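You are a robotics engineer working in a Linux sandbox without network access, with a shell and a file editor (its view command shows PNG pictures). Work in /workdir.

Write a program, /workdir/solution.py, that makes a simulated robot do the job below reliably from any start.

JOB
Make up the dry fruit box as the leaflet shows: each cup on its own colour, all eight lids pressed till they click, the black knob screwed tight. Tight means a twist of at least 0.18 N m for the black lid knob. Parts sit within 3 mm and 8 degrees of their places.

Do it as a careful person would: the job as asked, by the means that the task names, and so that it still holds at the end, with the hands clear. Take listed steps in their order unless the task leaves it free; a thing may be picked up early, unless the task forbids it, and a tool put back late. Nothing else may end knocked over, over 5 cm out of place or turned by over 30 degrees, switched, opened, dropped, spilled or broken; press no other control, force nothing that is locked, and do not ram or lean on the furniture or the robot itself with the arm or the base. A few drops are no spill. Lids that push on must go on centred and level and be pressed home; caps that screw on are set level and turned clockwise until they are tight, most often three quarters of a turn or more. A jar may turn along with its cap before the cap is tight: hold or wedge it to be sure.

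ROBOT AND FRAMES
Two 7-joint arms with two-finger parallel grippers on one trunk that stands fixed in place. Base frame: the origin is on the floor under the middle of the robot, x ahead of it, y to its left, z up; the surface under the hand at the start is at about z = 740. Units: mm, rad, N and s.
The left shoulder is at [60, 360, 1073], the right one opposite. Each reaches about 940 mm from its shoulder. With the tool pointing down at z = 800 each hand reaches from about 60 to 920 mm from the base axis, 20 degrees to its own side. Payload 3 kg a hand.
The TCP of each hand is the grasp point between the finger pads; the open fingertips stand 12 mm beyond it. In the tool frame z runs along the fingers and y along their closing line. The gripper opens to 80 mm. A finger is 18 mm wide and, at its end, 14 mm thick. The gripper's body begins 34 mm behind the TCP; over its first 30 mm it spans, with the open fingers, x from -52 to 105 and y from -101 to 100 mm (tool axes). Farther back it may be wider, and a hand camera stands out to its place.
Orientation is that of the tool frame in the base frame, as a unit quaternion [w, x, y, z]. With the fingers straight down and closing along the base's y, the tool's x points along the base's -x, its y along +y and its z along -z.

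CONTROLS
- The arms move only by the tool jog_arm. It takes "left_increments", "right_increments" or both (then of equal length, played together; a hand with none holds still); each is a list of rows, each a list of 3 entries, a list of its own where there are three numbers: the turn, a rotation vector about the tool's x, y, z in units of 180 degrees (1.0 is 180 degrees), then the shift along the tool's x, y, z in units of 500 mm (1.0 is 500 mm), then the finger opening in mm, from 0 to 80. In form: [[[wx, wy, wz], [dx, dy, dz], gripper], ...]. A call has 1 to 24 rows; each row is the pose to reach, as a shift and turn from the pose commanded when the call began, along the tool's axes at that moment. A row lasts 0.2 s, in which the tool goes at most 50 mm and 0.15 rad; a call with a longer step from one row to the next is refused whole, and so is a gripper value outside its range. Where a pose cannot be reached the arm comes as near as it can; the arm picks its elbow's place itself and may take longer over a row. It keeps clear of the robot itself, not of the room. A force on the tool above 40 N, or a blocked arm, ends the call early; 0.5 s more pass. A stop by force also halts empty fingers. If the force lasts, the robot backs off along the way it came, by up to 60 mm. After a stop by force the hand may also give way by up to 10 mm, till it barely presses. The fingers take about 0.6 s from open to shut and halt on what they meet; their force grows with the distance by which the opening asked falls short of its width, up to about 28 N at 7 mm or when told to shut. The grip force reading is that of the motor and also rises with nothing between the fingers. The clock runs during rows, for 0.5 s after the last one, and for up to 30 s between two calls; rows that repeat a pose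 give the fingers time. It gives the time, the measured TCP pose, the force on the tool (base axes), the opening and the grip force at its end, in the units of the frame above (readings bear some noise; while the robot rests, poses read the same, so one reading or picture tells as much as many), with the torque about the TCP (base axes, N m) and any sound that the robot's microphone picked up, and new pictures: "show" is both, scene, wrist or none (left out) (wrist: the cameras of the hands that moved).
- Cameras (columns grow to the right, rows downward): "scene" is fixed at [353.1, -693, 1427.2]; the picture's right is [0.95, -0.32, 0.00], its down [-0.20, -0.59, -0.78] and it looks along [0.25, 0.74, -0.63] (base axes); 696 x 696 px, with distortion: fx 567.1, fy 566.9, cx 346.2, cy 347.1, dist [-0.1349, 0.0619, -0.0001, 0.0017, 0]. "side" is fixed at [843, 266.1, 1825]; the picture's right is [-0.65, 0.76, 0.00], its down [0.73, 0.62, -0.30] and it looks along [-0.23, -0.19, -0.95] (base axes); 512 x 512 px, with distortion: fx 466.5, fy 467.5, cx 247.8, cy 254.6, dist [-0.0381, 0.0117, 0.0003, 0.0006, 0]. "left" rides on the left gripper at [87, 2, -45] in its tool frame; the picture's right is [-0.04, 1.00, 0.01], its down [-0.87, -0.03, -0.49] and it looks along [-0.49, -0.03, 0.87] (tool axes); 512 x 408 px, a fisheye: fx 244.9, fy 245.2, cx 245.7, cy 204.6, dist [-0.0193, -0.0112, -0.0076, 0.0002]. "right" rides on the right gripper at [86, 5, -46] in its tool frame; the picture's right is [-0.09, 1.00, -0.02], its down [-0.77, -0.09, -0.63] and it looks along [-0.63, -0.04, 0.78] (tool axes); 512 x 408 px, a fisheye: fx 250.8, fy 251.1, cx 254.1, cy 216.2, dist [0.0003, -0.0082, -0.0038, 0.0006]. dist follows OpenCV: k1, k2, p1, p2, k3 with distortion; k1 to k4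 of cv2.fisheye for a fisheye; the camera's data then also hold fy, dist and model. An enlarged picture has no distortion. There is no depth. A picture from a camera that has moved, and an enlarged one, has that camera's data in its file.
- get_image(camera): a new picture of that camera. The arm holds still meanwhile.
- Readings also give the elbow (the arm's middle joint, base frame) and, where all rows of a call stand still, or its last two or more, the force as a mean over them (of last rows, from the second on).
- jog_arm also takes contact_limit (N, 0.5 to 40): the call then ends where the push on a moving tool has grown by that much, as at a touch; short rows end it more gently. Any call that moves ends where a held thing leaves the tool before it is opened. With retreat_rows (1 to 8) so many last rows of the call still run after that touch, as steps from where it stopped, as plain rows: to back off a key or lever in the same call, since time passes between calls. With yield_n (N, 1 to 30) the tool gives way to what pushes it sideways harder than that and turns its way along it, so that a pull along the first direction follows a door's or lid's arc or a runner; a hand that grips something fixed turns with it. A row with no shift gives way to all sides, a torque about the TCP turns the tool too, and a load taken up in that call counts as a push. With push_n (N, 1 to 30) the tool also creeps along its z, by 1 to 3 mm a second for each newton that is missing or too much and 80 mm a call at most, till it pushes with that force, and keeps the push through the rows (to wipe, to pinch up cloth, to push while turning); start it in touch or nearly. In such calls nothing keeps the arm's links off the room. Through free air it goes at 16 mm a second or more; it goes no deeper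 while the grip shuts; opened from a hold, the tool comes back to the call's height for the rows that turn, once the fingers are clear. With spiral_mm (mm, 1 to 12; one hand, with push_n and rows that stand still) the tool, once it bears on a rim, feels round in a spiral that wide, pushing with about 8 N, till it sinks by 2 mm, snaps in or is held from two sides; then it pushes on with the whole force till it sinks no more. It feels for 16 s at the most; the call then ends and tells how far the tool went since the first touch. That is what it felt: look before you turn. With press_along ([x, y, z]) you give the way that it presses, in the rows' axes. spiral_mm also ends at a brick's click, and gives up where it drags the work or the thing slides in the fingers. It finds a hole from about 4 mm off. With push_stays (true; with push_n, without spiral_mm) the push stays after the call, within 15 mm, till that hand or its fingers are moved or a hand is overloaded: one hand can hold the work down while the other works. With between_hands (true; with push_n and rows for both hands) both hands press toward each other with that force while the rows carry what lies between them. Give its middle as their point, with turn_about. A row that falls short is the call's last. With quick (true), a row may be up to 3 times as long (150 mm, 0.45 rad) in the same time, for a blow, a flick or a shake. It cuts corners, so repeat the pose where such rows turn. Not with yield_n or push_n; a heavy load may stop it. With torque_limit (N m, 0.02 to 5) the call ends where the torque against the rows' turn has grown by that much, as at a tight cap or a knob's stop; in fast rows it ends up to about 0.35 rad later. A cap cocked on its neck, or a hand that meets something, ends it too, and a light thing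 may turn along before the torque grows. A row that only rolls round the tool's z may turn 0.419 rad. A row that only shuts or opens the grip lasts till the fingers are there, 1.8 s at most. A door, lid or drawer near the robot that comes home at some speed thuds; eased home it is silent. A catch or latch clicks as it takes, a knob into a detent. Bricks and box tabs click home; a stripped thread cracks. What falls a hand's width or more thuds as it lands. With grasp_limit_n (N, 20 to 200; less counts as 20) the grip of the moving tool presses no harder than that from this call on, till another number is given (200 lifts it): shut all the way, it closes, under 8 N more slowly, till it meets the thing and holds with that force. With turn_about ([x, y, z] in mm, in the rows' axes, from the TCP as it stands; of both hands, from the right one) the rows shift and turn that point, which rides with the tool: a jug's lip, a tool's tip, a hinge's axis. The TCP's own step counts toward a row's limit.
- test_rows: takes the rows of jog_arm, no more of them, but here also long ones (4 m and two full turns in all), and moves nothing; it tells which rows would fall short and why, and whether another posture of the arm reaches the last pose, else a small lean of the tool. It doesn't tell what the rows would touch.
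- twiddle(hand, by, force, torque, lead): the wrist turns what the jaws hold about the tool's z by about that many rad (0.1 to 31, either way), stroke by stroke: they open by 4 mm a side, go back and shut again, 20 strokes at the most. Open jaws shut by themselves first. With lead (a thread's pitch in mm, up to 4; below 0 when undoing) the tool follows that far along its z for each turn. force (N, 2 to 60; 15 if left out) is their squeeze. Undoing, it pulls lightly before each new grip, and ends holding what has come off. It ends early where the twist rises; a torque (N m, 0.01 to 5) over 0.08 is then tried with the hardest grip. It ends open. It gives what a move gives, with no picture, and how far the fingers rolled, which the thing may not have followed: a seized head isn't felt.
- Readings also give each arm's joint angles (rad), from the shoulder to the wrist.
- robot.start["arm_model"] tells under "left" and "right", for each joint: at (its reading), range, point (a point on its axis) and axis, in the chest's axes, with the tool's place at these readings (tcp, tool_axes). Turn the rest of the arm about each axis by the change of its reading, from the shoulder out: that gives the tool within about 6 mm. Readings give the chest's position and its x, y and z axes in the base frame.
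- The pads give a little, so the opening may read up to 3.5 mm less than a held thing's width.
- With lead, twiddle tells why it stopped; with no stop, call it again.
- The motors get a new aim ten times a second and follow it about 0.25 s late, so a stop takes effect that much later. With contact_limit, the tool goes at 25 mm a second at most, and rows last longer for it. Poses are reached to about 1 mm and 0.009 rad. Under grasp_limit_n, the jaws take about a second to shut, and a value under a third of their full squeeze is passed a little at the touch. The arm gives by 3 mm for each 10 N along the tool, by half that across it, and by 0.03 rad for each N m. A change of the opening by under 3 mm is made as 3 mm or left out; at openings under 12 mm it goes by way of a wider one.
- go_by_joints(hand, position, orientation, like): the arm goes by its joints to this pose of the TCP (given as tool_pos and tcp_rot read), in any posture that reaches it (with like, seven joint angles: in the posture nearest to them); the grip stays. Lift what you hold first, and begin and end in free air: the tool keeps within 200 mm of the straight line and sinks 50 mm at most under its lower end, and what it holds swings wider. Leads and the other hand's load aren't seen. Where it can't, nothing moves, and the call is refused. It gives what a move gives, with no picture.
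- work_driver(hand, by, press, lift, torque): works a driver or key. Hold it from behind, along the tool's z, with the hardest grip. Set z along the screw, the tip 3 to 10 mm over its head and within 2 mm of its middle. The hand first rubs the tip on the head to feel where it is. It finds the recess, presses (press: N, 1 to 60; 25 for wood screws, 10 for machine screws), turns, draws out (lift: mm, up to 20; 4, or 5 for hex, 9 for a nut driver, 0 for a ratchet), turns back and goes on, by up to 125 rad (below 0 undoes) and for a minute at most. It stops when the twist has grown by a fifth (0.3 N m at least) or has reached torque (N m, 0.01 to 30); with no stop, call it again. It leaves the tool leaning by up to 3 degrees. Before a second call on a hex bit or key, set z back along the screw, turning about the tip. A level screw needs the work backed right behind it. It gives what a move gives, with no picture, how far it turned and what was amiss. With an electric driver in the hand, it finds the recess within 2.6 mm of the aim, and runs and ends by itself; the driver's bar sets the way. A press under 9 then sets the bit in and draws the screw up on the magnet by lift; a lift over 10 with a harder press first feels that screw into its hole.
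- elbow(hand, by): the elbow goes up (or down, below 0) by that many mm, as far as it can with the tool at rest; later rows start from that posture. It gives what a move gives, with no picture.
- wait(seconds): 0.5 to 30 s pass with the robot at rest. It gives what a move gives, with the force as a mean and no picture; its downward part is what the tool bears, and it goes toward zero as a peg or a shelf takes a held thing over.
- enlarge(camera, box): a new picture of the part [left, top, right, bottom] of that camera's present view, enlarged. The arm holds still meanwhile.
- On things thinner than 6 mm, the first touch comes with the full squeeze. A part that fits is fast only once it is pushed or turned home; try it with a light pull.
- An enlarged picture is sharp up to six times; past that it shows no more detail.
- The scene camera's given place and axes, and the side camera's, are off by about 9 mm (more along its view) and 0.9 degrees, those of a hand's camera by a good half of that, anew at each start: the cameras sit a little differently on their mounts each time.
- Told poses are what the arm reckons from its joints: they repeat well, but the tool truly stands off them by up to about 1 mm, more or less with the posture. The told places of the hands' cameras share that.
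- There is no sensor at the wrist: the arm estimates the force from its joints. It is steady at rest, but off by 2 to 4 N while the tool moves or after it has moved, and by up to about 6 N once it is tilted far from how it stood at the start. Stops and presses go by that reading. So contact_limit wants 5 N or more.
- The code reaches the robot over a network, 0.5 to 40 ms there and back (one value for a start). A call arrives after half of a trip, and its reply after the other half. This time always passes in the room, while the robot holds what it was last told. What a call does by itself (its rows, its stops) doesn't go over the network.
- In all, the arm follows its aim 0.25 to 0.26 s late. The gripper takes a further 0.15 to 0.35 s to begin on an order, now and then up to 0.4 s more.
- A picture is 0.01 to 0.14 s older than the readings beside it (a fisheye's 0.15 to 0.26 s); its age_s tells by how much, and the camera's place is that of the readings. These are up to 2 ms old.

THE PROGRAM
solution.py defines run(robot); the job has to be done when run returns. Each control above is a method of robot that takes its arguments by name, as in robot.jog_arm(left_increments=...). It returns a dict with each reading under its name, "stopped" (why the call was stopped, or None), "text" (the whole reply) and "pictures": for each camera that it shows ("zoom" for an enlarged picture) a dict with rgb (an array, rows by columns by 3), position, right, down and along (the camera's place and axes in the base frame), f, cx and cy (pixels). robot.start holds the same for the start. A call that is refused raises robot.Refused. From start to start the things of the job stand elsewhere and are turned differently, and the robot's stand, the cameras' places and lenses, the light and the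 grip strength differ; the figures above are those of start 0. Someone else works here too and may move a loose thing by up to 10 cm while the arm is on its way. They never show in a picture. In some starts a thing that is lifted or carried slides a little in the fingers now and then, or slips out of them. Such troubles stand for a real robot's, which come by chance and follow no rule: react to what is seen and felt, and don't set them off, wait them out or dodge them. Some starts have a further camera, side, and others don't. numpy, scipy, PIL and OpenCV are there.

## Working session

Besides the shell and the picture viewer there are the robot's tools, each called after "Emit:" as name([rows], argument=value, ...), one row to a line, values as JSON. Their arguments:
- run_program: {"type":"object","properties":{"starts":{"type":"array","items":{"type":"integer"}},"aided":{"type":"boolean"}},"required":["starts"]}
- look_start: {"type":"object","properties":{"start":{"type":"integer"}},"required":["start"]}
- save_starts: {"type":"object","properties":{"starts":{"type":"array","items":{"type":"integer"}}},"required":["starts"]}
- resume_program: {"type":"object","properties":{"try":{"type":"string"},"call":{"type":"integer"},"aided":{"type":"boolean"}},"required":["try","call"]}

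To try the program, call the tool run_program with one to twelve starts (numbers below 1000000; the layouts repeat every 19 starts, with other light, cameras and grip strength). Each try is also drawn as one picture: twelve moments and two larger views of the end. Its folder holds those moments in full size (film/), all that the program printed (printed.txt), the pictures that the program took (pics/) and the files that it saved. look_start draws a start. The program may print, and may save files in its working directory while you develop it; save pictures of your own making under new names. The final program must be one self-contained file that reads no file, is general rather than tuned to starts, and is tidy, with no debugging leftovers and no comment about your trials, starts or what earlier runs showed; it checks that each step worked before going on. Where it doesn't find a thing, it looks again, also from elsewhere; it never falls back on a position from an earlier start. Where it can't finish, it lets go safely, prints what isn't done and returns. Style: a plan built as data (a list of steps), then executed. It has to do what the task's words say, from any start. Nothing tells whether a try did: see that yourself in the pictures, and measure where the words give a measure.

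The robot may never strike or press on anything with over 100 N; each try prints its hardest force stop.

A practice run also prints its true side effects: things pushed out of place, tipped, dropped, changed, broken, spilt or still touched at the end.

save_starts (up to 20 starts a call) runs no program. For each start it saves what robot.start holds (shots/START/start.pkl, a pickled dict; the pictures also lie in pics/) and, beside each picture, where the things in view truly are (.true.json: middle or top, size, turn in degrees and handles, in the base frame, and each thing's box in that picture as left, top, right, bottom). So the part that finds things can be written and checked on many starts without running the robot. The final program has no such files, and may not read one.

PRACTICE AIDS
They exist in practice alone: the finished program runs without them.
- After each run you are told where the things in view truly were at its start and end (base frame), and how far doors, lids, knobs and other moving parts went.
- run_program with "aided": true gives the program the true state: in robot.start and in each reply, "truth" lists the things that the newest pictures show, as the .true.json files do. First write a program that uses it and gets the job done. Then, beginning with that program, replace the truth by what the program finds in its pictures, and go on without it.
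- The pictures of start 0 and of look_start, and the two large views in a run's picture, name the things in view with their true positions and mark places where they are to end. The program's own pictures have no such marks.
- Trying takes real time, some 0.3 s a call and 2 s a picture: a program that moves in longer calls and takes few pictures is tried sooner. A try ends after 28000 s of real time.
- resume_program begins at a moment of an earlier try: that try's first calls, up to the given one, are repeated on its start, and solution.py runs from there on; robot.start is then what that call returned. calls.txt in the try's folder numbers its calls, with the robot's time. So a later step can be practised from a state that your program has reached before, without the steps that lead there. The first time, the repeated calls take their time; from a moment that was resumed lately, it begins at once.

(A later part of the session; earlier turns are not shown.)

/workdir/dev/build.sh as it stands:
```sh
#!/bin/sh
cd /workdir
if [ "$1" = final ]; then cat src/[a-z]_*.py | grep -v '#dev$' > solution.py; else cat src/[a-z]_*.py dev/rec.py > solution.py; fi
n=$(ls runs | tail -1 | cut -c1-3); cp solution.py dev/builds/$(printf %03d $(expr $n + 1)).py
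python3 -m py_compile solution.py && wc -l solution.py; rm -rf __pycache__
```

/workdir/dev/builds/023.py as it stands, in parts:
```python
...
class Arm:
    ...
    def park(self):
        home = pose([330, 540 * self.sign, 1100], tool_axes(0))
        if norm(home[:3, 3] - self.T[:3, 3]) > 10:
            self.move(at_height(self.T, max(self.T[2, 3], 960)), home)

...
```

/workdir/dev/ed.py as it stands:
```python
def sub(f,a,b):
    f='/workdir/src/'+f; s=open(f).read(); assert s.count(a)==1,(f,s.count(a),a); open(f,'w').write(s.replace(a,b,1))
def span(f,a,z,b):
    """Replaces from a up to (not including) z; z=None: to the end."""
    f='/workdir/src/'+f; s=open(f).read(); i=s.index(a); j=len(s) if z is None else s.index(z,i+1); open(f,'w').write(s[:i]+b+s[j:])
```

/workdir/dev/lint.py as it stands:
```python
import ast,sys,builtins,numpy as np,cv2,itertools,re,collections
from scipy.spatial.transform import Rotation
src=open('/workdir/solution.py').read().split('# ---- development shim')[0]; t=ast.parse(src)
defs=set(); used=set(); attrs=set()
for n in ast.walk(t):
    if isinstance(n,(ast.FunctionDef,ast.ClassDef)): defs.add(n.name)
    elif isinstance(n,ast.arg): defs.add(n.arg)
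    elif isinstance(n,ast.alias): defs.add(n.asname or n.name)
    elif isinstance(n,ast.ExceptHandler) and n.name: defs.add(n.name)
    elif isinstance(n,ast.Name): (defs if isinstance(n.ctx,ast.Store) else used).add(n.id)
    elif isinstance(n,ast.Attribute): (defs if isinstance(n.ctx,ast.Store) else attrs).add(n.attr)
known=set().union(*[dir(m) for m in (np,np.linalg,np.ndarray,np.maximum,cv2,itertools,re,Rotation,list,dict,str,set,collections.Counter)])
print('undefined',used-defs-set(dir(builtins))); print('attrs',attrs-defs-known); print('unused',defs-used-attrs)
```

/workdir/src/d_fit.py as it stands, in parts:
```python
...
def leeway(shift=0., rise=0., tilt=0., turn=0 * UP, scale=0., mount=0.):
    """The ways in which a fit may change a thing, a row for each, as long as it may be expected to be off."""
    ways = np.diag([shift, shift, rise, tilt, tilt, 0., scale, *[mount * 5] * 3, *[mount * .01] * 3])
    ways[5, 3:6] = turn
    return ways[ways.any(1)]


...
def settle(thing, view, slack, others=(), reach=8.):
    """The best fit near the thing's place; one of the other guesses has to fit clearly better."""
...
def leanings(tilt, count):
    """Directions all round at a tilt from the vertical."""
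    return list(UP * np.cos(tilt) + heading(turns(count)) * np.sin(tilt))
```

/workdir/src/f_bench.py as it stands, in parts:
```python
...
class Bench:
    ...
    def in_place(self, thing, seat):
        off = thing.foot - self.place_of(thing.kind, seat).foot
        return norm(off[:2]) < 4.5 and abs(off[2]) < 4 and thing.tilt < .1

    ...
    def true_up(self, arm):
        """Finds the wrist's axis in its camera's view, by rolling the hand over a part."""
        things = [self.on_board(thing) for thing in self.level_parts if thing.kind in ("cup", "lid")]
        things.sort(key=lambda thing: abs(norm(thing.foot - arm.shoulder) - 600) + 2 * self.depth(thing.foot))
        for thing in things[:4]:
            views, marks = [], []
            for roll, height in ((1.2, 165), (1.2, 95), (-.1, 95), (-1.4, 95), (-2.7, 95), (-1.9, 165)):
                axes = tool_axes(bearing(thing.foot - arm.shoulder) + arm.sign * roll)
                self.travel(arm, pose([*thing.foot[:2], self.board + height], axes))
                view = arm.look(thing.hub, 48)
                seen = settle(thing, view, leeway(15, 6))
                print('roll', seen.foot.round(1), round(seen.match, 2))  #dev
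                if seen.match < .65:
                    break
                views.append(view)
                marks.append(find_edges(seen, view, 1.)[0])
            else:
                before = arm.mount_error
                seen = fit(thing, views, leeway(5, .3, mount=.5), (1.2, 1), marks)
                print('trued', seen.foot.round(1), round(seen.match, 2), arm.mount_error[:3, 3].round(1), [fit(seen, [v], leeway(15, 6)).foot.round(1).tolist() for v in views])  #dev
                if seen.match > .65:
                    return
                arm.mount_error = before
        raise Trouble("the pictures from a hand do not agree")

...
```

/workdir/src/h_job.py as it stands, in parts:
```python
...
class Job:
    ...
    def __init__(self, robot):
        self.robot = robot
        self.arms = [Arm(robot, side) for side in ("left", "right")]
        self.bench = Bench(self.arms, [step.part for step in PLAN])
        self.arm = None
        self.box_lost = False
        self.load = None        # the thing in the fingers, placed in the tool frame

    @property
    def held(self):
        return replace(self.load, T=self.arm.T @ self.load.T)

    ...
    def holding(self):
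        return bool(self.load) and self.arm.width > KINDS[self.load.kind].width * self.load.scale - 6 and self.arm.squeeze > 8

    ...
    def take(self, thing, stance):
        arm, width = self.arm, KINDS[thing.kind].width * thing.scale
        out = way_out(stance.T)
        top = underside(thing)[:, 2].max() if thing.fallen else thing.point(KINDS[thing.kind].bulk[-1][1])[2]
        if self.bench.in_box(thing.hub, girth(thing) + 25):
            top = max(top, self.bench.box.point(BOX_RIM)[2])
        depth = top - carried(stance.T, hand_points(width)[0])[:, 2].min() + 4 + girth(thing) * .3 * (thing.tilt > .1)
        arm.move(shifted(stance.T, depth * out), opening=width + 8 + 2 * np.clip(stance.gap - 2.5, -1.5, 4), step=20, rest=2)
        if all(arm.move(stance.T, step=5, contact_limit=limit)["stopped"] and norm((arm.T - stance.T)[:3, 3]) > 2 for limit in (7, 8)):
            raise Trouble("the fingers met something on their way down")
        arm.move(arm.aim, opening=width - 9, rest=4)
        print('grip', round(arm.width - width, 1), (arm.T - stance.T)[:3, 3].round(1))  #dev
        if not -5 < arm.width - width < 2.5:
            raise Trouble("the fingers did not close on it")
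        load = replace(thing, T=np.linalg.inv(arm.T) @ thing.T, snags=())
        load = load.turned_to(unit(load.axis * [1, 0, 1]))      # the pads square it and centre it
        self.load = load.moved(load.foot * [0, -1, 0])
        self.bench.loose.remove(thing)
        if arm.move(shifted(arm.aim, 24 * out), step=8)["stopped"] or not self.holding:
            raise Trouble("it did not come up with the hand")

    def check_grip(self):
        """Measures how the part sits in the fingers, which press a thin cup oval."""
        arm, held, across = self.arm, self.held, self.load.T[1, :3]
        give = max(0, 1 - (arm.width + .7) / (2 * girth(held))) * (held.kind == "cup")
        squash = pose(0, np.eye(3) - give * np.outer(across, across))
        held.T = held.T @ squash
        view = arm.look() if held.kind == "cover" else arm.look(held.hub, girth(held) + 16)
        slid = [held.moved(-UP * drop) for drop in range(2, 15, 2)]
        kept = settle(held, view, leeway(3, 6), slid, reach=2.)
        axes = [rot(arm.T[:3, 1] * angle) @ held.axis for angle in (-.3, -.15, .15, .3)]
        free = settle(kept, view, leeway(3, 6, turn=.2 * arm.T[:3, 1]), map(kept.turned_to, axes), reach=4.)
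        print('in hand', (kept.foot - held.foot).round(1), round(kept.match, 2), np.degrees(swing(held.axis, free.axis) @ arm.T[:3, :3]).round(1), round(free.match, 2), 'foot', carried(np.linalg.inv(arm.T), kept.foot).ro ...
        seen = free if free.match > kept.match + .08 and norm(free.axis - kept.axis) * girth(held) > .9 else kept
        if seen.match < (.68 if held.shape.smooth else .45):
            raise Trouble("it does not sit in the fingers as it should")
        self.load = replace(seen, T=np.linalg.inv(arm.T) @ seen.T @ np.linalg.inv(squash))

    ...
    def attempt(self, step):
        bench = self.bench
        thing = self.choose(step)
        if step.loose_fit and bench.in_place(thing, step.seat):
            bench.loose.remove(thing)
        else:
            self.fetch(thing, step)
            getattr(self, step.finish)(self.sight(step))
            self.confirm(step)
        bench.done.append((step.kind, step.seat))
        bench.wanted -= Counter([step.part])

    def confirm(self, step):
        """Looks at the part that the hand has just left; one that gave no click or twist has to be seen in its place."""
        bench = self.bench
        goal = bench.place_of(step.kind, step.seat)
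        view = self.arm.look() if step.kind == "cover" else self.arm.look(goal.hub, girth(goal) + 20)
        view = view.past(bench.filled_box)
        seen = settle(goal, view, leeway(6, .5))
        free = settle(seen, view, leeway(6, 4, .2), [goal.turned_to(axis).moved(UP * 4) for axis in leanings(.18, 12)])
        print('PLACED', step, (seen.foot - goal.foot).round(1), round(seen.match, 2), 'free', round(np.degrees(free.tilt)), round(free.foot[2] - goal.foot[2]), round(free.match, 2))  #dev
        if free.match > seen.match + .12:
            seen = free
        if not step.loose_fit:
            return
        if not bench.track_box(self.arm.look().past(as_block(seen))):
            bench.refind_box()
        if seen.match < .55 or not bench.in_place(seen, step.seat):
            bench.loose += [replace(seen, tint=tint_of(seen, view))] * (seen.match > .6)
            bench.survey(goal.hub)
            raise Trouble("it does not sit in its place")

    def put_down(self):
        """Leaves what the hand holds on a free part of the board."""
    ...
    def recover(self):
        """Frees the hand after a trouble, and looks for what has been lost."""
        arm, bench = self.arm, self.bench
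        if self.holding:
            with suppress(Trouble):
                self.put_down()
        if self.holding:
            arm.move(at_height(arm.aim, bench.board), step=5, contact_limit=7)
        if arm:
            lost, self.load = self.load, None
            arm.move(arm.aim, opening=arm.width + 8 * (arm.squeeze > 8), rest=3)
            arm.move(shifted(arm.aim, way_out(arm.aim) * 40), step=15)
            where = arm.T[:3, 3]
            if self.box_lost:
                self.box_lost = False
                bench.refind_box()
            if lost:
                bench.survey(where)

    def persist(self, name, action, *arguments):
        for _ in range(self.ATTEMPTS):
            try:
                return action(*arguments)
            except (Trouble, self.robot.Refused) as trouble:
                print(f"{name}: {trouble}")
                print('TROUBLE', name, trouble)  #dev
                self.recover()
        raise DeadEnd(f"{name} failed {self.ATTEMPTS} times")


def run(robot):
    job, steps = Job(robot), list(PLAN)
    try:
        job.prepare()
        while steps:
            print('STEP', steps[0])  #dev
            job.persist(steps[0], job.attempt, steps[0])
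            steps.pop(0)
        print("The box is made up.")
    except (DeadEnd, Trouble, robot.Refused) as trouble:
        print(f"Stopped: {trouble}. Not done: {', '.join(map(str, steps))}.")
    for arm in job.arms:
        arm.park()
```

View /tmp/s.png

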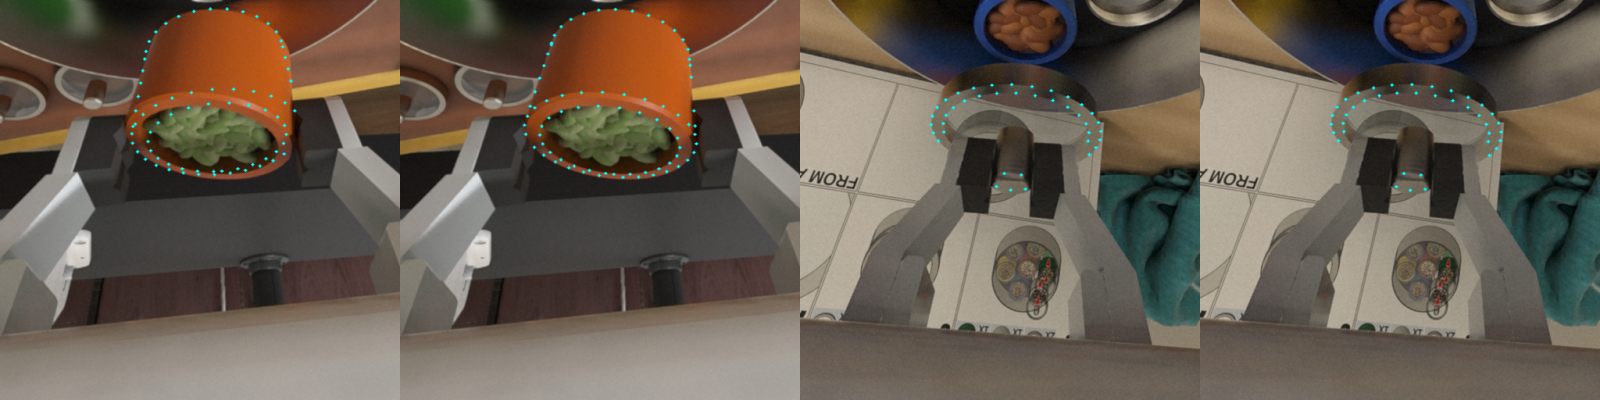

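```bash
cd /workdir/dev; python3 - <<'EOF'
from ed import *
f='h_job.py'
sub(f,'''        if seen.match < (.68 if held.shape.smooth else .45):
''','''        if seen.match < .65:
            askew = settle(held, view, leeway(3, 6, .3), map(held.turned_to, leanings(.15, 8) + leanings(.3, 8)), reach=4.)
            print('askew', round(np.degrees(askew.tilt)), round(askew.match, 2))  #dev
            seen = askew if askew.match > .82 else seen
        if seen.match < (.68 if held.shape.smooth else .45):
''')
sub(f,"self.load.scale - 6 and","self.load.scale - 7 and")
sub(f,"if not -5 < arm.width - width < 2.5:","if not -6.5 < arm.width - width < 2.5:")
sub(f,'''        self.load = None        # the thing in the fingers, placed in the tool frame
''','''        self.load = None        # the thing in the fingers, placed in the tool frame
        self.felt = None        # the last step whose part was felt or heard to go home
''')
sub(f,'''        if step.loose_fit and bench.in_place(thing, step.seat):''','''        if (step.loose_fit or step is self.felt) and bench.in_place(thing, step.seat):''')
sub(f,'''            self.confirm(step)
''','''            self.felt = step
            self.confirm(step)
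''')
sub(f,'''        """Looks at the part that the hand has just left; one that gave no click or twist has to be seen in its place."""''','''        """Looks whether the part that the hand has just left is in its place."""''')
sub(f,'''        if not step.loose_fit:
            return
''','''        if seen.match > .55 and not step.loose_fit:
            return
''')
sub(f,'''            with suppress(Trouble):
                self.put_down()''','''            with suppress(Trouble, self.robot.Refused):
                self.put_down()''')
sub(f,'''                self.recover()
''','''                with suppress(Trouble):
                    self.recover()
''')
sub(f,'''        arm.park()''','''        with suppress(robot.Refused):
            arm.park()''')
EOF
./build.sh; python3 lint.py; grep -h '^grip' ../runs/02[03]_*/printed.txt ../runs/019_*/printed.txt | awk '{print $2}' | sort -n | awk 'NR<=22{printf "%s ",$1} {a[NR]=$1} END{print "...",a[NR-5],a[NR-4],a[NR-3],a[NR-2],a[NR-1],a[NR]}'; grep -B12 -A1 'TROUBLE.*did not close' ../runs/023_start1{25,30}/printed.txt | cut -c20-190
```

```text
1677 solution.py
undefined set()
attrs {'enlarge', 'Refused', 'get_image', 'jog_arm'}
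unused {'run', 'slip_on', 'click_on', '__str__', 'set_in', 'screw_on', '_', '__init__'}
-9.5 -9.4 -9.3 -8.7 -4.7 -4.6 -4.5 -4.5 -4.2 -3.9 -3.9 -3.9 -3.6 -3.6 -3.5 -3.3 -3.3 -3.3 -3.3 -3.3 -3.2 -3.2 ... -0.2 -0.2 -0.2 -0.2 -0.0 0.1
5/printed.txt-track box [ 0.1 -0.2 -0.2] 0.0 0.91
5/printed.txt-STEP yellow cup
5/printed.txt-route left 2.5 final gaps 23.4 4.4 -0.25 2.5 6
5/printed.txt-  #133 243.4 r [329.8, -540.6, 1098.8] F [1.1, 1.9, -0.6] Tz -0.17 w 79.9 0.1  
5/printed.txt-  #134 247.3 l [691.0, 138.1, 842.0] F [-1.5, 0.1, 0.0] Tz -0.01 w 79.9 0.1  
5/printed.txt-  #135 enlarge
5/printed.txt-    ex cup yellow [689.8 136.7 748.6] 0 0.99 [206. 176.  28.] True True True
5/printed.txt-  #136 249.0 l [690.7, 137.5, 799.2] F [-0.8, 0.3, 2.2] Tz 0.18 w 68.0 0.1  
5/printed.txt-  #137 250.4 l [691.1, 137.2, 783.3] F [-2.7, -1.7, 0.9] Tz 0.08 w 68.0 0.1 {'contact_limit': 7} 
5/printed.txt-  #138 252.1 l [691.2, 137.2, 783.2] F [-2.8, -1.7, 1.0] Tz 0.09 w 43.0 0.0  
5/printed.txt-grip -9.4 [ 0.6  0.8 -0.1]
5/printed.txt-yellow cup: the fingers did not close on it
5/printed.txt:TROUBLE yellow cup the fingers did not close on it
5/printed.txt-  #139 253.4 l [691.2, 137.2, 783.2] F [-2.8, -1.7, 1.0] Tz 0.09 w 43.0 0.1  

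0/printed.txt-PLACED lid of the yellow cup [ 0.7 -0.6 -0.1] 0.96 free 0 0 0.95
0/printed.txt-STEP purple cup
0/printed.txt-route left 8.5 [ 516. -220.  743.] gaps 25.7 39.1 -0.25 2.5 6
0/printed.txt-  #184 320.2 r [329.3, -537.9, 1100.4] F [1.3, 0.0, -0.8] Tz -0.07 w 79.7 0.2  
0/printed.txt-  #185 324.9 l [815.4, 29.0, 841.6] F [-0.5, 0.6, -0.3] Tz 0.03 w 80.1 0.1  
0/printed.txt-  #186 enlarge
0/printed.txt-    ex cup purple [816.2  29.9 744.9] 0 0.96 [68. 50. 95.] True True True
0/printed.txt-  #187 326.6 l [816.3, 29.0, 795.2] F [1.0, 1.1, 1.0] Tz -0.17 w 66.0 0.1  
0/printed.txt-  #188 327.9 l [816.3, 28.6, 780.7] F [-1.4, 2.2, 1.5] Tz -0.13 w 66.0 0.1 {'contact_limit': 7} 
0/printed.txt-  #189 329.8 l [816.3, 28.5, 780.7] F [-1.4, 2.2, 1.4] Tz -0.12 w 41.0 0.0  
0/printed.txt-grip -8.7 [-0.5 -1.1  2. ]
0/printed.txt-purple cup: the fingers did not close on it
0/printed.txt:TROUBLE purple cup the fingers did not close on it
0/printed.txt-  #190 331.1 l [816.3, 28.5, 780.7] F [-1.4, 2.1, 1.4] Tz -0.12 w 41.0 0.1  
```

Emit:
run_program(starts=[145,139,136,135,138,149,150,133,134,137,140,151])

```text
start 145: the program ran to its end; ended at 802 s after 410 calls; force stops 0; side effects: none; picture: runs/025_start145/film.png
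truly, at the start (base frame, mm): red cashew cup middle [671.0, -255.0, 761.0], turned -171.0 degrees; blue almond cup middle [833.0, 83.0, 761.0], turned -164.0 degrees; yellow raisin cup middle [687.0, -178.0, 761.0], turned 92.0 degrees; purple pistachio cup middle [649.0, 394.0, 761.0], turned -111.0 degrees; orange cardamom cup middle [557.0, -42.0, 761.0], turned 100.0 degrees; green melon seed cup middle [726.0, -330.0, 761.0], turned -179.0 degrees; white date cup middle [668.0, -439.0, 761.0], turned 173.0 degrees; brass knob collar middle [509.0, -103.0, 749.0], turned -94.0 degrees; small clear cup lid middle [634.0, 189.0, 756.0], turned -6.0 degrees; small clear cup lid middle [745.0, 129.0, 756.0], turned -132.0 degrees; small clear cup lid middle [573.0, -208.0, 756.0], turned -80.0 degrees; small clear cup lid middle [639.0, 277.0, 756.0], turned 78.0 degrees; small clear cup lid middle [786.0, -239.0, 756.0], turned -158.0 degrees; small clear cup lid middle [577.0, 82.0, 756.0], turned -150.0 degrees; small clear cup lid middle [744.0, -407.0, 756.0], turned -122.0 degrees; large window lid middle [800.0, 269.0, 760.0], turned 170.0 degrees
truly, at the end (base frame, mm): red cashew cup middle [728.0, -39.0, 765.0], turned 156.0 degrees; blue almond cup middle [793.0, -51.0, 765.0], turned -93.0 degrees; yellow raisin cup middle [750.0, -101.0, 765.0], turned 131.0 degrees; purple pistachio cup middle [685.0, -88.0, 765.0], turned -67.0 degrees; orange cardamom cup middle [664.0, -26.0, 765.0], turned 78.0 degrees; green melon seed cup middle [707.0, 24.0, 765.0], turned -73.0 degrees; white date cup middle [772.0, 11.0, 765.0], turned -135.0 degrees; brass knob collar middle [729.0, -39.0, 818.0], turned -98.0 degrees; small clear cup lid middle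 [664.0, -26.0, 789.0], turned -10.0 degrees; small clear cup lid middle [728.0, -39.0, 789.0], turned -66.0 degrees; small clear cup lid middle [685.0, -88.0, 789.0], turned -79.0 degrees; small clear cup lid middle [772.0, 11.0, 789.0], turned 81.0 degrees; small clear cup lid middle [750.0, -101.0, 789.0], turned -168.0 degrees; small clear cup lid middle [793.0, -51.0, 789.0], turned -138.0 degrees; small clear cup lid middle [707.0, 24.0, 789.0], turned -150.0 degrees; large window lid middle [728.0, -39.0, 815.0], turned 169.0 degrees

start 139: the program ran to its end; ended at 1009 s after 661 calls; force stops 0; side effects: none; picture: runs/025_start139/film.png
truly, at the start (base frame, mm): red cashew cup middle [612.0, -334.0, 774.0], turned -6.0 degrees; blue almond cup middle [446.0, -395.0, 774.0], turned -165.0 degrees; yellow raisin cup middle [414.0, -283.0, 774.0], turned 158.0 degrees; purple pistachio cup middle [502.0, -229.0, 774.0], turned 39.0 degrees; orange cardamom cup middle [474.0, -299.0, 774.0], turned -13.0 degrees; green melon seed cup middle [352.0, -437.0, 774.0], turned 28.0 degrees; white date cup middle [528.0, -482.0, 774.0], turned 109.0 degrees; brass knob collar middle [353.0, -191.0, 763.0], turned 29.0 degrees; small clear cup lid middle [663.0, 10.0, 769.0], turned -39.0 degrees; small clear cup lid middle [597.0, 43.0, 769.0], turned 38.0 degrees; small clear cup lid middle [523.0, 285.0, 769.0], turned 12.0 degrees; small clear cup lid middle [497.0, 194.0, 769.0], turned 81.0 degrees; small clear cup lid middle [488.0, 115.0, 769.0], turned 123.0 degrees; small clear cup lid middle [464.0, 9.0, 769.0], turned 51.0 degrees; small clear cup lid middle [323.0, -302.0, 769.0], turned -170.0 degrees; large window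 lid middle [639.0, 178.0, 773.0], turned 83.0 degrees
truly, at the end (base frame, mm): red cashew cup middle [576.0, -101.0, 777.0], turned 0.0 degrees; blue almond cup middle [631.0, -116.0, 777.0], turned 173.0 degrees; yellow raisin cup middle [592.0, -156.0, 777.0], turned 99.0 degrees; purple pistachio cup middle [536.0, -142.0, 777.0], turned 61.0 degrees; orange cardamom cup middle [520.0, -88.0, 777.0], turned -42.0 degrees; green melon seed cup middle [561.0, -46.0, 777.0], turned 14.0 degrees; white date cup middle [617.0, -61.0, 777.0], turned 165.0 degrees; brass knob collar middle [576.0, -102.0, 824.0], turned 35.0 degrees; small clear cup lid middle [576.0, -101.0, 799.0], turned -59.0 degrees; small clear cup lid middle [631.0, -116.0, 799.0], turned -12.0 degrees; small clear cup lid middle [561.0, -46.0, 799.0], turned -39.0 degrees; small clear cup lid middle [520.0, -88.0, 799.0], turned 97.0 degrees; small clear cup lid middle [536.0, -142.0, 799.0], turned 131.0 degrees; small clear cup lid middle [592.0, -156.0, 799.0], turned 35.0 degrees; small clear cup lid middle [617.0, -61.0, 799.0], turned -134.0 degrees; large window lid middle [576.0, -101.0, 822.0], turned 80.0 degrees

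start 136: the program ran to its end; ended at 906 s after 486 calls; force stops 0; side effects: none; picture: runs/025_start136/film.png
truly, at the start (base frame, mm): red cashew cup middle [717.0, -178.0, 762.0], turned 136.0 degrees; blue almond cup middle [371.0, 467.0, 762.0], turned -99.0 degrees; yellow raisin cup middle [511.0, -274.0, 762.0], turned 118.0 degrees; purple pistachio cup middle [440.0, -146.0, 762.0], turned 69.0 degrees; orange cardamom cup middle [582.0, -145.0, 762.0], turned 152.0 degrees; green melon seed cup middle [417.0, 43.0, 762.0], turned -49.0 degrees; white date cup middle [653.0, -136.0, 762.0], turned -91.0 degrees; brass knob collar middle [434.0, -314.0, 746.0], turned 88.0 degrees; small clear cup lid middle [602.0, 278.0, 757.0], turned -1.0 degrees; small clear cup lid middle [530.0, 271.0, 757.0], turned -121.0 degrees; small clear cup lid middle [601.0, -235.0, 757.0], turned -46.0 degrees; small clear cup lid middle [394.0, 339.0, 757.0], turned 37.0 degrees; small clear cup lid middle [443.0, 270.0, 757.0], turned 109.0 degrees; small clear cup lid middle [426.0, 198.0, 757.0], turned -10.0 degrees; small clear cup lid middle [620.0, -26.0, 757.0], turned -34.0 degrees; large window lid middle [546.0, 423.0, 761.0], turned 157.0 degrees
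truly, at the end (base frame, mm): red cashew cup middle [574.0, 117.0, 766.0], turned 139.0 degrees; blue almond cup middle [638.0, 125.0, 766.0], turned -93.0 degrees; yellow raisin cup middle [613.0, 66.0, 766.0], turned 78.0 degrees; purple pistachio cup middle [549.0, 59.0, 766.0], turned 122.0 degrees; orange cardamom cup middle [511.0, 110.0, 766.0], turned 142.0 degrees; green melon seed cup middle [536.0, 167.0, 766.0], turned -100.0 degrees; white date cup middle [599.0, 175.0, 766.0], turned -18.0 degrees; brass knob collar middle [575.0, 117.0, 818.0], turned 171.0 degrees; small clear cup lid middle [638.0, 125.0, 790.0], turned 91.0 degrees; small clear cup lid middle [574.0, 117.0, 790.0], turned -61.0 degrees; small clear cup lid middle [536.0, 167.0, 790.0], turned -58.0 degrees; small clear cup lid middle [599.0, 175.0, 790.0], turned 37.0 degrees; small clear cup lid middle [511.0, 110.0, 790.0], turned 122.0 degrees; small clear cup lid middle [613.0, 66.0, 790.0], turned -19.0 degrees; small clear cup lid middle [549.0, 59.0, 790.0], turned -79.0 degrees; large window lid middle [574.0, 117.0, 815.0], turned 151.0 degrees

start 135: the program ran to its end; ended at 906 s after 430 calls; force stops 0; side effects: none; picture: runs/025_start135/film.png
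truly, at the start (base frame, mm): red cashew cup middle [584.0, -177.0, 775.0], turned 95.0 degrees; blue almond cup middle [787.0, -306.0, 775.0], turned -138.0 degrees; yellow raisin cup middle [578.0, -248.0, 775.0], turned -93.0 degrees; purple pistachio cup middle [668.0, -401.0, 775.0], turned -55.0 degrees; orange cardamom cup middle [702.0, -186.0, 775.0], turned -126.0 degrees; green melon seed cup middle [775.0, -187.0, 775.0], turned 51.0 degrees; white date cup middle [696.0, -256.0, 775.0], turned 66.0 degrees; brass knob collar middle [534.0, 121.0, 764.0], turned -159.0 degrees; small clear cup lid middle [807.0, 130.0, 770.0], turned -157.0 degrees; small clear cup lid middle [711.0, 124.0, 770.0], turned -20.0 degrees; small clear cup lid middle [570.0, 394.0, 766.0], turned -47.0 degrees; small clear cup lid middle [590.0, 233.0, 770.0], turned 9.0 degrees; small clear cup lid middle [588.0, 145.0, 770.0], turned 8.0 degrees; small clear cup lid middle [586.0, 41.0, 770.0], turned -26.0 degrees; small clear cup lid middle [526.0, -40.0, 769.0], turned -67.0 degrees; large window lid middle [757.0, 274.0, 775.0], turned -65.0 degrees
truly, at the end (base frame, mm): red cashew cup middle [733.0, -24.0, 780.0], turned 49.0 degrees; blue almond cup middle [799.0, -23.0, 780.0], turned -123.0 degrees; yellow raisin cup middle [768.0, -80.0, 780.0], turned 23.0 degrees; purple pistachio cup middle [701.0, -81.0, 780.0], turned -8.0 degrees; orange cardamom cup middle [668.0, -26.0, 780.0], turned -80.0 degrees; green melon seed cup middle [699.0, 32.0, 780.0], turned 171.0 degrees; white date cup middle [765.0, 34.0, 780.0], turned 130.0 degrees; brass knob collar middle [734.0, -24.0, 833.0], turned -152.0 degrees; small clear cup lid middle [768.0,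 -80.0, 804.0], turned -115.0 degrees; small clear cup lid middle [733.0, -24.0, 804.0], turned 61.0 degrees; small clear cup lid middle [699.0, 32.0, 804.0], turned 29.0 degrees; small clear cup lid middle [765.0, 34.0, 804.0], turned 24.0 degrees; small clear cup lid middle [668.0, -26.0, 804.0], turned 12.0 degrees; small clear cup lid middle [799.0, -23.0, 804.0], turned -17.0 degrees; small clear cup lid middle [701.0, -81.0, 804.0], turned -52.0 degrees; large window lid middle [733.0, -24.0, 830.0], turned -62.0 degrees

start 138: the program ran to its end; ended at 830 s after 440 calls; force stops 0; side effects: none; picture: runs/025_start138/film.png
truly, at the start (base frame, mm): red cashew cup middle [719.0, 301.0, 777.0], turned -160.0 degrees; blue almond cup middle [566.0, 127.0, 777.0], turned 4.0 degrees; yellow raisin cup middle [704.0, -198.0, 777.0], turned 56.0 degrees; purple pistachio cup middle [740.0, -116.0, 777.0], turned -36.0 degrees; orange cardamom cup middle [844.0, -235.0, 777.0], turned 107.0 degrees; green melon seed cup middle [622.0, 403.0, 777.0], turned -14.0 degrees; white date cup middle [732.0, -280.0, 765.0], turned 144.0 degrees; brass knob collar middle [553.0, -91.0, 767.0], turned -114.0 degrees; small clear cup lid middle [823.0, 253.0, 773.0], turned 81.0 degrees; small clear cup lid middle [620.0, 334.0, 773.0], turned -20.0 degrees; small clear cup lid middle [598.0, 479.0, 773.0], turned -112.0 degrees; small clear cup lid middle [743.0, -27.0, 773.0], turned 71.0 degrees; small clear cup lid middle [605.0, 13.0, 773.0], turned -17.0 degrees; small clear cup lid middle [605.0, 208.0, 773.0], turned -20.0 degrees; small clear cup lid middle [815.0, -54.0, 773.0], turned -132.0 degrees; large window lid middle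 [760.0, 431.0, 777.0], turned 43.0 degrees
truly, at the end (base frame, mm): red cashew cup middle [761.0, 141.0, 781.0], turned -112.0 degrees; blue almond cup middle [819.0, 139.0, 781.0], turned -2.0 degrees; yellow raisin cup middle [788.0, 90.0, 781.0], turned -23.0 degrees; purple pistachio cup middle [730.0, 92.0, 781.0], turned -155.0 degrees; orange cardamom cup middle [703.0, 143.0, 781.0], turned 91.0 degrees; green melon seed cup middle [734.0, 192.0, 781.0], turned -73.0 degrees; white date cup middle [792.0, 191.0, 781.0], turned 18.0 degrees; brass knob collar middle [761.0, 141.0, 828.0], turned -113.0 degrees; small clear cup lid middle [761.0, 141.0, 803.0], turned -142.0 degrees; small clear cup lid middle [792.0, 191.0, 803.0], turned 4.0 degrees; small clear cup lid middle [734.0, 192.0, 803.0], turned -136.0 degrees; small clear cup lid middle [788.0, 90.0, 803.0], turned -2.0 degrees; small clear cup lid middle [730.0, 92.0, 803.0], turned 16.0 degrees; small clear cup lid middle [819.0, 139.0, 803.0], turned -28.0 degrees; small clear cup lid middle [703.0, 143.0, 803.0], turned -128.0 degrees; large window lid middle [761.0, 141.0, 826.0], turned 42.0 degrees

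start 149: the program ran to its end; ended at 851 s after 427 calls; force stops 0; side effects: none; picture: runs/025_start149/film.png
truly, at the start (base frame, mm): red cashew cup middle [637.0, 197.0, 759.0], turned -62.0 degrees; blue almond cup middle [487.0, -253.0, 759.0], turned -51.0 degrees; yellow raisin cup middle [607.0, 99.0, 759.0], turned -38.0 degrees; purple pistachio cup middle [816.0, 29.0, 759.0], turned 11.0 degrees; orange cardamom cup middle [685.0, -508.0, 759.0], turned -68.0 degrees; green melon seed cup middle [591.0, -333.0, 759.0], turned 29.0 degrees; white date cup middle [743.0, -282.0, 759.0], turned -165.0 degrees; brass knob collar middle [515.0, -149.0, 749.0], turned -49.0 degrees; small clear cup lid middle [601.0, -234.0, 755.0], turned -15.0 degrees; small clear cup lid middle [702.0, 34.0, 755.0], turned 69.0 degrees; small clear cup lid middle [601.0, 356.0, 749.0], turned -19.0 degrees; small clear cup lid middle [681.0, -348.0, 755.0], turned -83.0 degrees; small clear cup lid middle [552.0, -57.0, 755.0], turned 5.0 degrees; small clear cup lid middle [599.0, 24.0, 755.0], turned -47.0 degrees; small clear cup lid middle [463.0, -443.0, 755.0], turned -11.0 degrees; large window lid middle [780.0, 195.0, 759.0], turned -47.0 degrees
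truly, at the end (base frame, mm): red cashew cup middle [710.0, -103.0, 763.0], turned 98.0 degrees; blue almond cup middle [764.0, -124.0, 763.0], turned -72.0 degrees; yellow raisin cup middle [719.0, -160.0, 763.0], turned 55.0 degrees; purple pistachio cup middle [665.0, -139.0, 763.0], turned 43.0 degrees; orange cardamom cup middle [656.0, -82.0, 763.0], turned 130.0 degrees; green melon seed cup middle [701.0, -46.0, 763.0], turned 123.0 degrees; white date cup middle [755.0, -67.0, 763.0], turned -120.0 degrees; brass knob collar middle [709.0, -102.0, 810.0], turned -48.0 degrees; small clear cup lid middle [665.0, -139.0, 785.0], turned -27.0 degrees; small clear cup lid middle [710.0, -103.0, 785.0], turned 107.0 degrees; small clear cup lid middle [701.0, -46.0, 785.0], turned 5.0 degrees; small clear cup lid middle [656.0, -82.0, 785.0], turned -69.0 degrees; small clear cup lid middle [764.0, -124.0, 785.0], turned -2.0 degrees; small clear cup lid middle [719.0, -160.0, 785.0], turned 42.0 degrees; small clear cup lid middle [755.0, -67.0, 785.0], turned 3.0 degrees; large window lid middle [710.0, -102.0, 807.0], turned -78.0 degrees

start 150: the program ran to its end; ended at 964 s after 455 calls; force stops 0; side effects: none; picture: runs/025_start150/film.png
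truly, at the start (base frame, mm): red cashew cup middle [711.0, -537.0, 768.0], turned 10.0 degrees; blue almond cup middle [804.0, -363.0, 768.0], turned 165.0 degrees; yellow raisin cup middle [588.0, -248.0, 768.0], turned 16.0 degrees; purple pistachio cup middle [507.0, -377.0, 768.0], turned -35.0 degrees; orange cardamom cup middle [805.0, -439.0, 765.0], turned -5.0 degrees; green melon seed cup middle [659.0, -348.0, 768.0], turned -135.0 degrees; white date cup middle [594.0, -521.0, 768.0], turned 170.0 degrees; brass knob collar middle [576.0, -180.0, 757.0], turned 160.0 degrees; small clear cup lid middle [831.0, -4.0, 763.0], turned 137.0 degrees; small clear cup lid middle [755.0, 10.0, 763.0], turned -98.0 degrees; small clear cup lid middle [617.0, 256.0, 762.0], turned 81.0 degrees; small clear cup lid middle [644.0, 149.0, 763.0], turned 170.0 degrees; small clear cup lid middle [639.0, 57.0, 763.0], turned 10.0 degrees; small clear cup lid middle [625.0, -21.0, 763.0], turned 70.0 degrees; small clear cup lid middle [536.0, -97.0, 761.0], turned 170.0 degrees; large window lid middle [819.0, 156.0, 768.0], turned 14.0 degrees
truly, at the end (base frame, mm): red cashew cup middle [739.0, -138.0, 772.0], turned 12.0 degrees; blue almond cup middle [803.0, -153.0, 772.0], turned -160.0 degrees; yellow raisin cup middle [759.0, -201.0, 772.0], turned 106.0 degrees; purple pistachio cup middle [694.0, -187.0, 772.0], turned -1.0 degrees; orange cardamom cup middle [675.0, -125.0, 772.0], turned 168.0 degrees; green melon seed cup middle [719.0, -76.0, 772.0], turned -25.0 degrees; white date cup middle [783.0, -90.0, 772.0], turned -131.0 degrees; brass knob collar middle [739.0, -139.0, 826.0], turned 145.0 degrees; small clear cup lid middle [759.0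, -201.0, 797.0], turned 161.0 degrees; small clear cup lid middle [739.0, -138.0, 797.0], turned -16.0 degrees; small clear cup lid middle [719.0, -76.0, 797.0], turned 54.0 degrees; small clear cup lid middle [783.0, -90.0, 797.0], turned 169.0 degrees; small clear cup lid middle [675.0, -125.0, 797.0], turned -13.0 degrees; small clear cup lid middle [803.0, -153.0, 797.0], turned 103.0 degrees; small clear cup lid middle [694.0, -187.0, 797.0], turned -171.0 degrees; large window lid middle [739.0, -139.0, 823.0], turned -45.0 degrees

start 133: the program ran to its end; ended at 803 s after 408 calls; force stops 0; side effects: none; picture: runs/025_start133/film.png
truly, at the start (base frame, mm): red cashew cup middle [747.0, -101.0, 768.0], turned -142.0 degrees; blue almond cup middle [543.0, -135.0, 768.0], turned 18.0 degrees; yellow raisin cup middle [488.0, -215.0, 768.0], turned -65.0 degrees; purple pistachio cup middle [484.0, 114.0, 768.0], turned -119.0 degrees; orange cardamom cup middle [731.0, 239.0, 768.0], turned 94.0 degrees; green melon seed cup middle [643.0, -219.0, 768.0], turned -127.0 degrees; white date cup middle [650.0, -310.0, 763.0], turned 177.0 degrees; brass knob collar middle [458.0, -49.0, 753.0], turned -69.0 degrees; small clear cup lid middle [761.0, -271.0, 764.0], turned 148.0 degrees; small clear cup lid middle [638.0, 234.0, 764.0], turned -95.0 degrees; small clear cup lid middle [525.0, 516.0, 758.0], turned 6.0 degrees; small clear cup lid middle [541.0, 361.0, 764.0], turned -114.0 degrees; small clear cup lid middle [567.0, 266.0, 764.0], turned -35.0 degrees; small clear cup lid middle [522.0, 209.0, 764.0], turned 176.0 degrees; small clear cup lid middle [764.0, -183.0, 764.0], turned 38.0 degrees; large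 window lid middle [700.0, 402.0, 768.0], turned -73.0 degrees
truly, at the end (base frame, mm): red cashew cup middle [678.0, 97.0, 772.0], turned -148.0 degrees; blue almond cup middle [739.0, 98.0, 772.0], turned 18.0 degrees; yellow raisin cup middle [710.0, 44.0, 772.0], turned -116.0 degrees; purple pistachio cup middle [649.0, 43.0, 772.0], turned -64.0 degrees; orange cardamom cup middle [616.0, 95.0, 772.0], turned 37.0 degrees; green melon seed cup middle [646.0, 149.0, 772.0], turned -2.0 degrees; white date cup middle [707.0, 150.0, 772.0], turned -26.0 degrees; brass knob collar middle [677.0, 97.0, 822.0], turned -68.0 degrees; small clear cup lid middle [707.0, 150.0, 795.0], turned -179.0 degrees; small clear cup lid middle [678.0, 97.0, 795.0], turned -34.0 degrees; small clear cup lid middle [646.0, 149.0, 795.0], turned -109.0 degrees; small clear cup lid middle [616.0, 95.0, 795.0], turned -110.0 degrees; small clear cup lid middle [710.0, 44.0, 795.0], turned -54.0 degrees; small clear cup lid middle [739.0, 98.0, 795.0], turned -176.0 degrees; small clear cup lid middle [649.0, 43.0, 795.0], turned 67.0 degrees; large window lid middle [677.0, 97.0, 819.0], turned -69.0 degrees

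start 134: the program ran to its end; ended at 830 s after 452 calls; force stops 0; side effects: none; picture: runs/025_start134/film.png
truly, at the start (base frame, mm): red cashew cup middle [469.0, 113.0, 759.0], turned -170.0 degrees; blue almond cup middle [691.0, -151.0, 759.0], turned -157.0 degrees; yellow raisin cup middle [481.0, -170.0, 759.0], turned 166.0 degrees; purple pistachio cup middle [549.0, -11.0, 759.0], turned 139.0 degrees; orange cardamom cup middle [475.0, -258.0, 759.0], turned 103.0 degrees; green melon seed cup middle [643.0, -29.0, 759.0], turned 103.0 degrees; white date cup middle [641.0, -228.0, 759.0], turned 167.0 degrees; brass knob collar middle [481.0, -30.0, 748.0], turned 97.0 degrees; small clear cup lid middle [735.0, 282.0, 754.0], turned 131.0 degrees; small clear cup lid middle [650.0, 275.0, 754.0], turned -78.0 degrees; small clear cup lid middle [518.0, 463.0, 754.0], turned 27.0 degrees; small clear cup lid middle [505.0, 368.0, 754.0], turned 167.0 degrees; small clear cup lid middle [544.0, 281.0, 754.0], turned -8.0 degrees; small clear cup lid middle [515.0, 202.0, 754.0], turned -5.0 degrees; small clear cup lid middle [624.0, -131.0, 754.0], turned 19.0 degrees; large window lid middle [667.0, 440.0, 758.0], turned -17.0 degrees
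truly, at the end (base frame, mm): red cashew cup middle [655.0, 123.0, 762.0], turned -179.0 degrees; blue almond cup middle [712.0, 122.0, 762.0], turned -122.0 degrees; yellow raisin cup middle [682.0, 73.0, 762.0], turned 110.0 degrees; purple pistachio cup middle [624.0, 74.0, 762.0], turned 157.0 degrees; orange cardamom cup middle [596.0, 125.0, 762.0], turned 92.0 degrees; green melon seed cup middle [627.0, 174.0, 762.0], turned 43.0 degrees; white date cup middle [685.0, 173.0, 762.0], turned -99.0 degrees; brass knob collar middle [654.0, 123.0, 810.0], turned 101.0 degrees; small clear cup lid middle [682.0, 73.0, 784.0], turned 82.0 degrees; small clear cup lid middle [655.0, 123.0, 784.0], turned -22.0 degrees; small clear cup lid middle [627.0, 174.0, 784.0], turned -6.0 degrees; small clear cup lid middle [685.0, 173.0, 784.0], turned -168.0 degrees; small clear cup lid middle [624.0, 74.0, 784.0], turned 29.0 degrees; small clear cup lid middle [712.0, 122.0, 784.0], turned -9.0 degrees; small clear cup lid middle [596.0, 125.0, 784.0], turned 13.0 degrees; large window lid middle [654.0, 123.0, 807.0], turned -13.0 degrees

start 137: the program ran to its end; ended at 808 s after 406 calls; force stops 0; side effects: none; picture: runs/025_start137/film.png
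truly, at the start (base frame, mm): red cashew cup middle [548.0, -335.0, 766.0], turned 160.0 degrees; blue almond cup middle [726.0, 205.0, 766.0], turned 25.0 degrees; yellow raisin cup middle [464.0, 68.0, 766.0], turned 103.0 degrees; purple pistachio cup middle [528.0, -70.0, 766.0], turned 148.0 degrees; orange cardamom cup middle [568.0, -282.0, 766.0], turned 145.0 degrees; green melon seed cup middle [554.0, 274.0, 766.0], turned -150.0 degrees; white date cup middle [496.0, -190.0, 766.0], turned 114.0 degrees; brass knob collar middle [432.0, -129.0, 755.0], turned 79.0 degrees; small clear cup lid middle [679.0, -146.0, 761.0], turned 165.0 degrees; small clear cup lid middle [656.0, 200.0, 761.0], turned 124.0 degrees; small clear cup lid middle [519.0, 470.0, 761.0], turned -88.0 degrees; small clear cup lid middle [556.0, 365.0, 761.0], turned -115.0 degrees; small clear cup lid middle [571.0, -167.0, 761.0], turned 19.0 degrees; small clear cup lid middle [713.0, -311.0, 761.0], turned -153.0 degrees; small clear cup lid middle [543.0, 148.0, 761.0], turned -2.0 degrees; large window lid middle [698.0, 349.0, 765.0], turned 95.0 degrees
truly, at the end (base frame, mm): red cashew cup middle [655.0, 59.0, 769.0], turned 129.0 degrees; blue almond cup middle [712.0, 51.0, 769.0], turned 16.0 degrees; yellow raisin cup middle [677.0, 5.0, 769.0], turned 45.0 degrees; purple pistachio cup middle [621.0, 12.0, 769.0], turned 170.0 degrees; orange cardamom cup middle [597.0, 64.0, 769.0], turned 128.0 degrees; green melon seed cup middle [632.0, 111.0, 769.0], turned 145.0 degrees; white date cup middle [689.0, 104.0, 769.0], turned 2.0 degrees; brass knob collar middle [655.0, 58.0, 816.0], turned 83.0 degrees; small clear cup lid middle [677.0, 5.0, 791.0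], turned 135.0 degrees; small clear cup lid middle [712.0, 51.0, 791.0], turned -166.0 degrees; small clear cup lid middle [632.0, 111.0, 791.0], turned -127.0 degrees; small clear cup lid middle [597.0, 64.0, 791.0], turned -138.0 degrees; small clear cup lid middle [621.0, 12.0, 791.0], turned 47.0 degrees; small clear cup lid middle [689.0, 104.0, 791.0], turned -124.0 degrees; small clear cup lid middle [655.0, 59.0, 791.0], turned 21.0 degrees; large window lid middle [655.0, 58.0, 814.0], turned 88.0 degrees

start 140: the program ran to its end; ended at 831 s after 433 calls; force stops 0; side effects: none; picture: runs/025_start140/film.png
truly, at the start (base frame, mm): red cashew cup middle [595.0, -240.0, 758.0], turned 110.0 degrees; blue almond cup middle [539.0, 427.0, 758.0], turned 13.0 degrees; yellow raisin cup middle [794.0, -109.0, 758.0], turned 139.0 degrees; purple pistachio cup middle [820.0, 181.0, 758.0], turned -107.0 degrees; orange cardamom cup middle [569.0, 128.0, 758.0], turned -93.0 degrees; green melon seed cup middle [559.0, 62.0, 758.0], turned 123.0 degrees; white date cup middle [679.0, -195.0, 758.0], turned 2.0 degrees; brass knob collar middle [515.0, -47.0, 748.0], turned -89.0 degrees; small clear cup lid middle [542.0, -127.0, 754.0], turned -88.0 degrees; small clear cup lid middle [700.0, 216.0, 754.0], turned 97.0 degrees; small clear cup lid middle [749.0, -193.0, 754.0], turned 38.0 degrees; small clear cup lid middle [813.0, -305.0, 754.0], turned -12.0 degrees; small clear cup lid middle [606.0, 212.0, 754.0], turned 150.0 degrees; small clear cup lid middle [593.0, 323.0, 754.0], turned 120.0 degrees; small clear cup lid middle [718.0, -127.0, 754.0], turned -135.0 degrees; large window lid middle [752.0,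 346.0, 758.0], turned -141.0 degrees
truly, at the end (base frame, mm): red cashew cup middle [715.0, 47.0, 762.0], turned 124.0 degrees; blue almond cup middle [774.0, 45.0, 762.0], turned 18.0 degrees; yellow raisin cup middle [744.0, -5.0, 762.0], turned 99.0 degrees; purple pistachio cup middle [684.0, -4.0, 762.0], turned 80.0 degrees; orange cardamom cup middle [656.0, 49.0, 762.0], turned -61.0 degrees; green melon seed cup middle [688.0, 98.0, 762.0], turned 58.0 degrees; white date cup middle [746.0, 97.0, 762.0], turned -112.0 degrees; brass knob collar middle [715.0, 47.0, 810.0], turned -84.0 degrees; small clear cup lid middle [656.0, 49.0, 784.0], turned -85.0 degrees; small clear cup lid middle [715.0, 47.0, 784.0], turned 153.0 degrees; small clear cup lid middle [684.0, -4.0, 784.0], turned 73.0 degrees; small clear cup lid middle [688.0, 98.0, 784.0], turned 77.0 degrees; small clear cup lid middle [744.0, -5.0, 784.0], turned 130.0 degrees; small clear cup lid middle [746.0, 97.0, 784.0], turned 155.0 degrees; small clear cup lid middle [774.0, 45.0, 784.0], turned 146.0 degrees; large window lid middle [715.0, 47.0, 808.0], turned -134.0 degrees

start 151: the program ran to its end; ended at 892 s after 442 calls; force stops 0; side effects: none; picture: runs/025_start151/film.png
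truly, at the start (base frame, mm): red cashew cup middle [496.0, -35.0, 764.0], turned 29.0 degrees; blue almond cup middle [595.0, 0.0, 764.0], turned -41.0 degrees; yellow raisin cup middle [617.0, -86.0, 764.0], turned 105.0 degrees; purple pistachio cup middle [530.0, -171.0, 764.0], turned -34.0 degrees; orange cardamom cup middle [805.0, -236.0, 759.0], turned 156.0 degrees; green melon seed cup middle [702.0, -46.0, 764.0], turned 115.0 degrees; white date cup middle [651.0, -210.0, 764.0], turned 140.0 degrees; brass knob collar middle [428.0, -55.0, 754.0], turned -101.0 degrees; small clear cup lid middle [627.0, 252.0, 760.0], turned 84.0 degrees; small clear cup lid middle [541.0, 263.0, 760.0], turned -45.0 degrees; small clear cup lid middle [284.0, 465.0, 754.0], turned 58.0 degrees; small clear cup lid middle [411.0, 324.0, 760.0], turned -95.0 degrees; small clear cup lid middle [410.0, 253.0, 760.0], turned -110.0 degrees; small clear cup lid middle [424.0, 186.0, 760.0], turned -74.0 degrees; small clear cup lid middle [425.0, 109.0, 760.0], turned 140.0 degrees; large window lid middle [547.0, 400.0, 764.0], turned -93.0 degrees
truly, at the end (base frame, mm): red cashew cup middle [589.0, 129.0, 768.0], turned 7.0 degrees; blue almond cup middle [645.0, 140.0, 768.0], turned -99.0 degrees; yellow raisin cup middle [626.0, 85.0, 768.0], turned 52.0 degrees; purple pistachio cup middle [570.0, 75.0, 768.0], turned 18.0 degrees; orange cardamom cup middle [533.0, 118.0, 768.0], turned -164.0 degrees; green melon seed cup middle [551.0, 172.0, 768.0], turned -117.0 degrees; white date cup middle [607.0, 183.0, 768.0], turned -130.0 degrees; brass knob collar middle [589.0, 129.0, 815.0], turned -104.0 degrees; small clear cup lid middle [589.0, 129.0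, 790.0], turned 174.0 degrees; small clear cup lid middle [645.0, 140.0, 790.0], turned 7.0 degrees; small clear cup lid middle [551.0, 172.0, 790.0], turned 46.0 degrees; small clear cup lid middle [607.0, 183.0, 790.0], turned -63.0 degrees; small clear cup lid middle [533.0, 118.0, 790.0], turned -122.0 degrees; small clear cup lid middle [570.0, 75.0, 790.0], turned -43.0 degrees; small clear cup lid middle [626.0, 85.0, 790.0], turned 114.0 degrees; large window lid middle [589.0, 129.0, 812.0], turned -87.0 degrees
```

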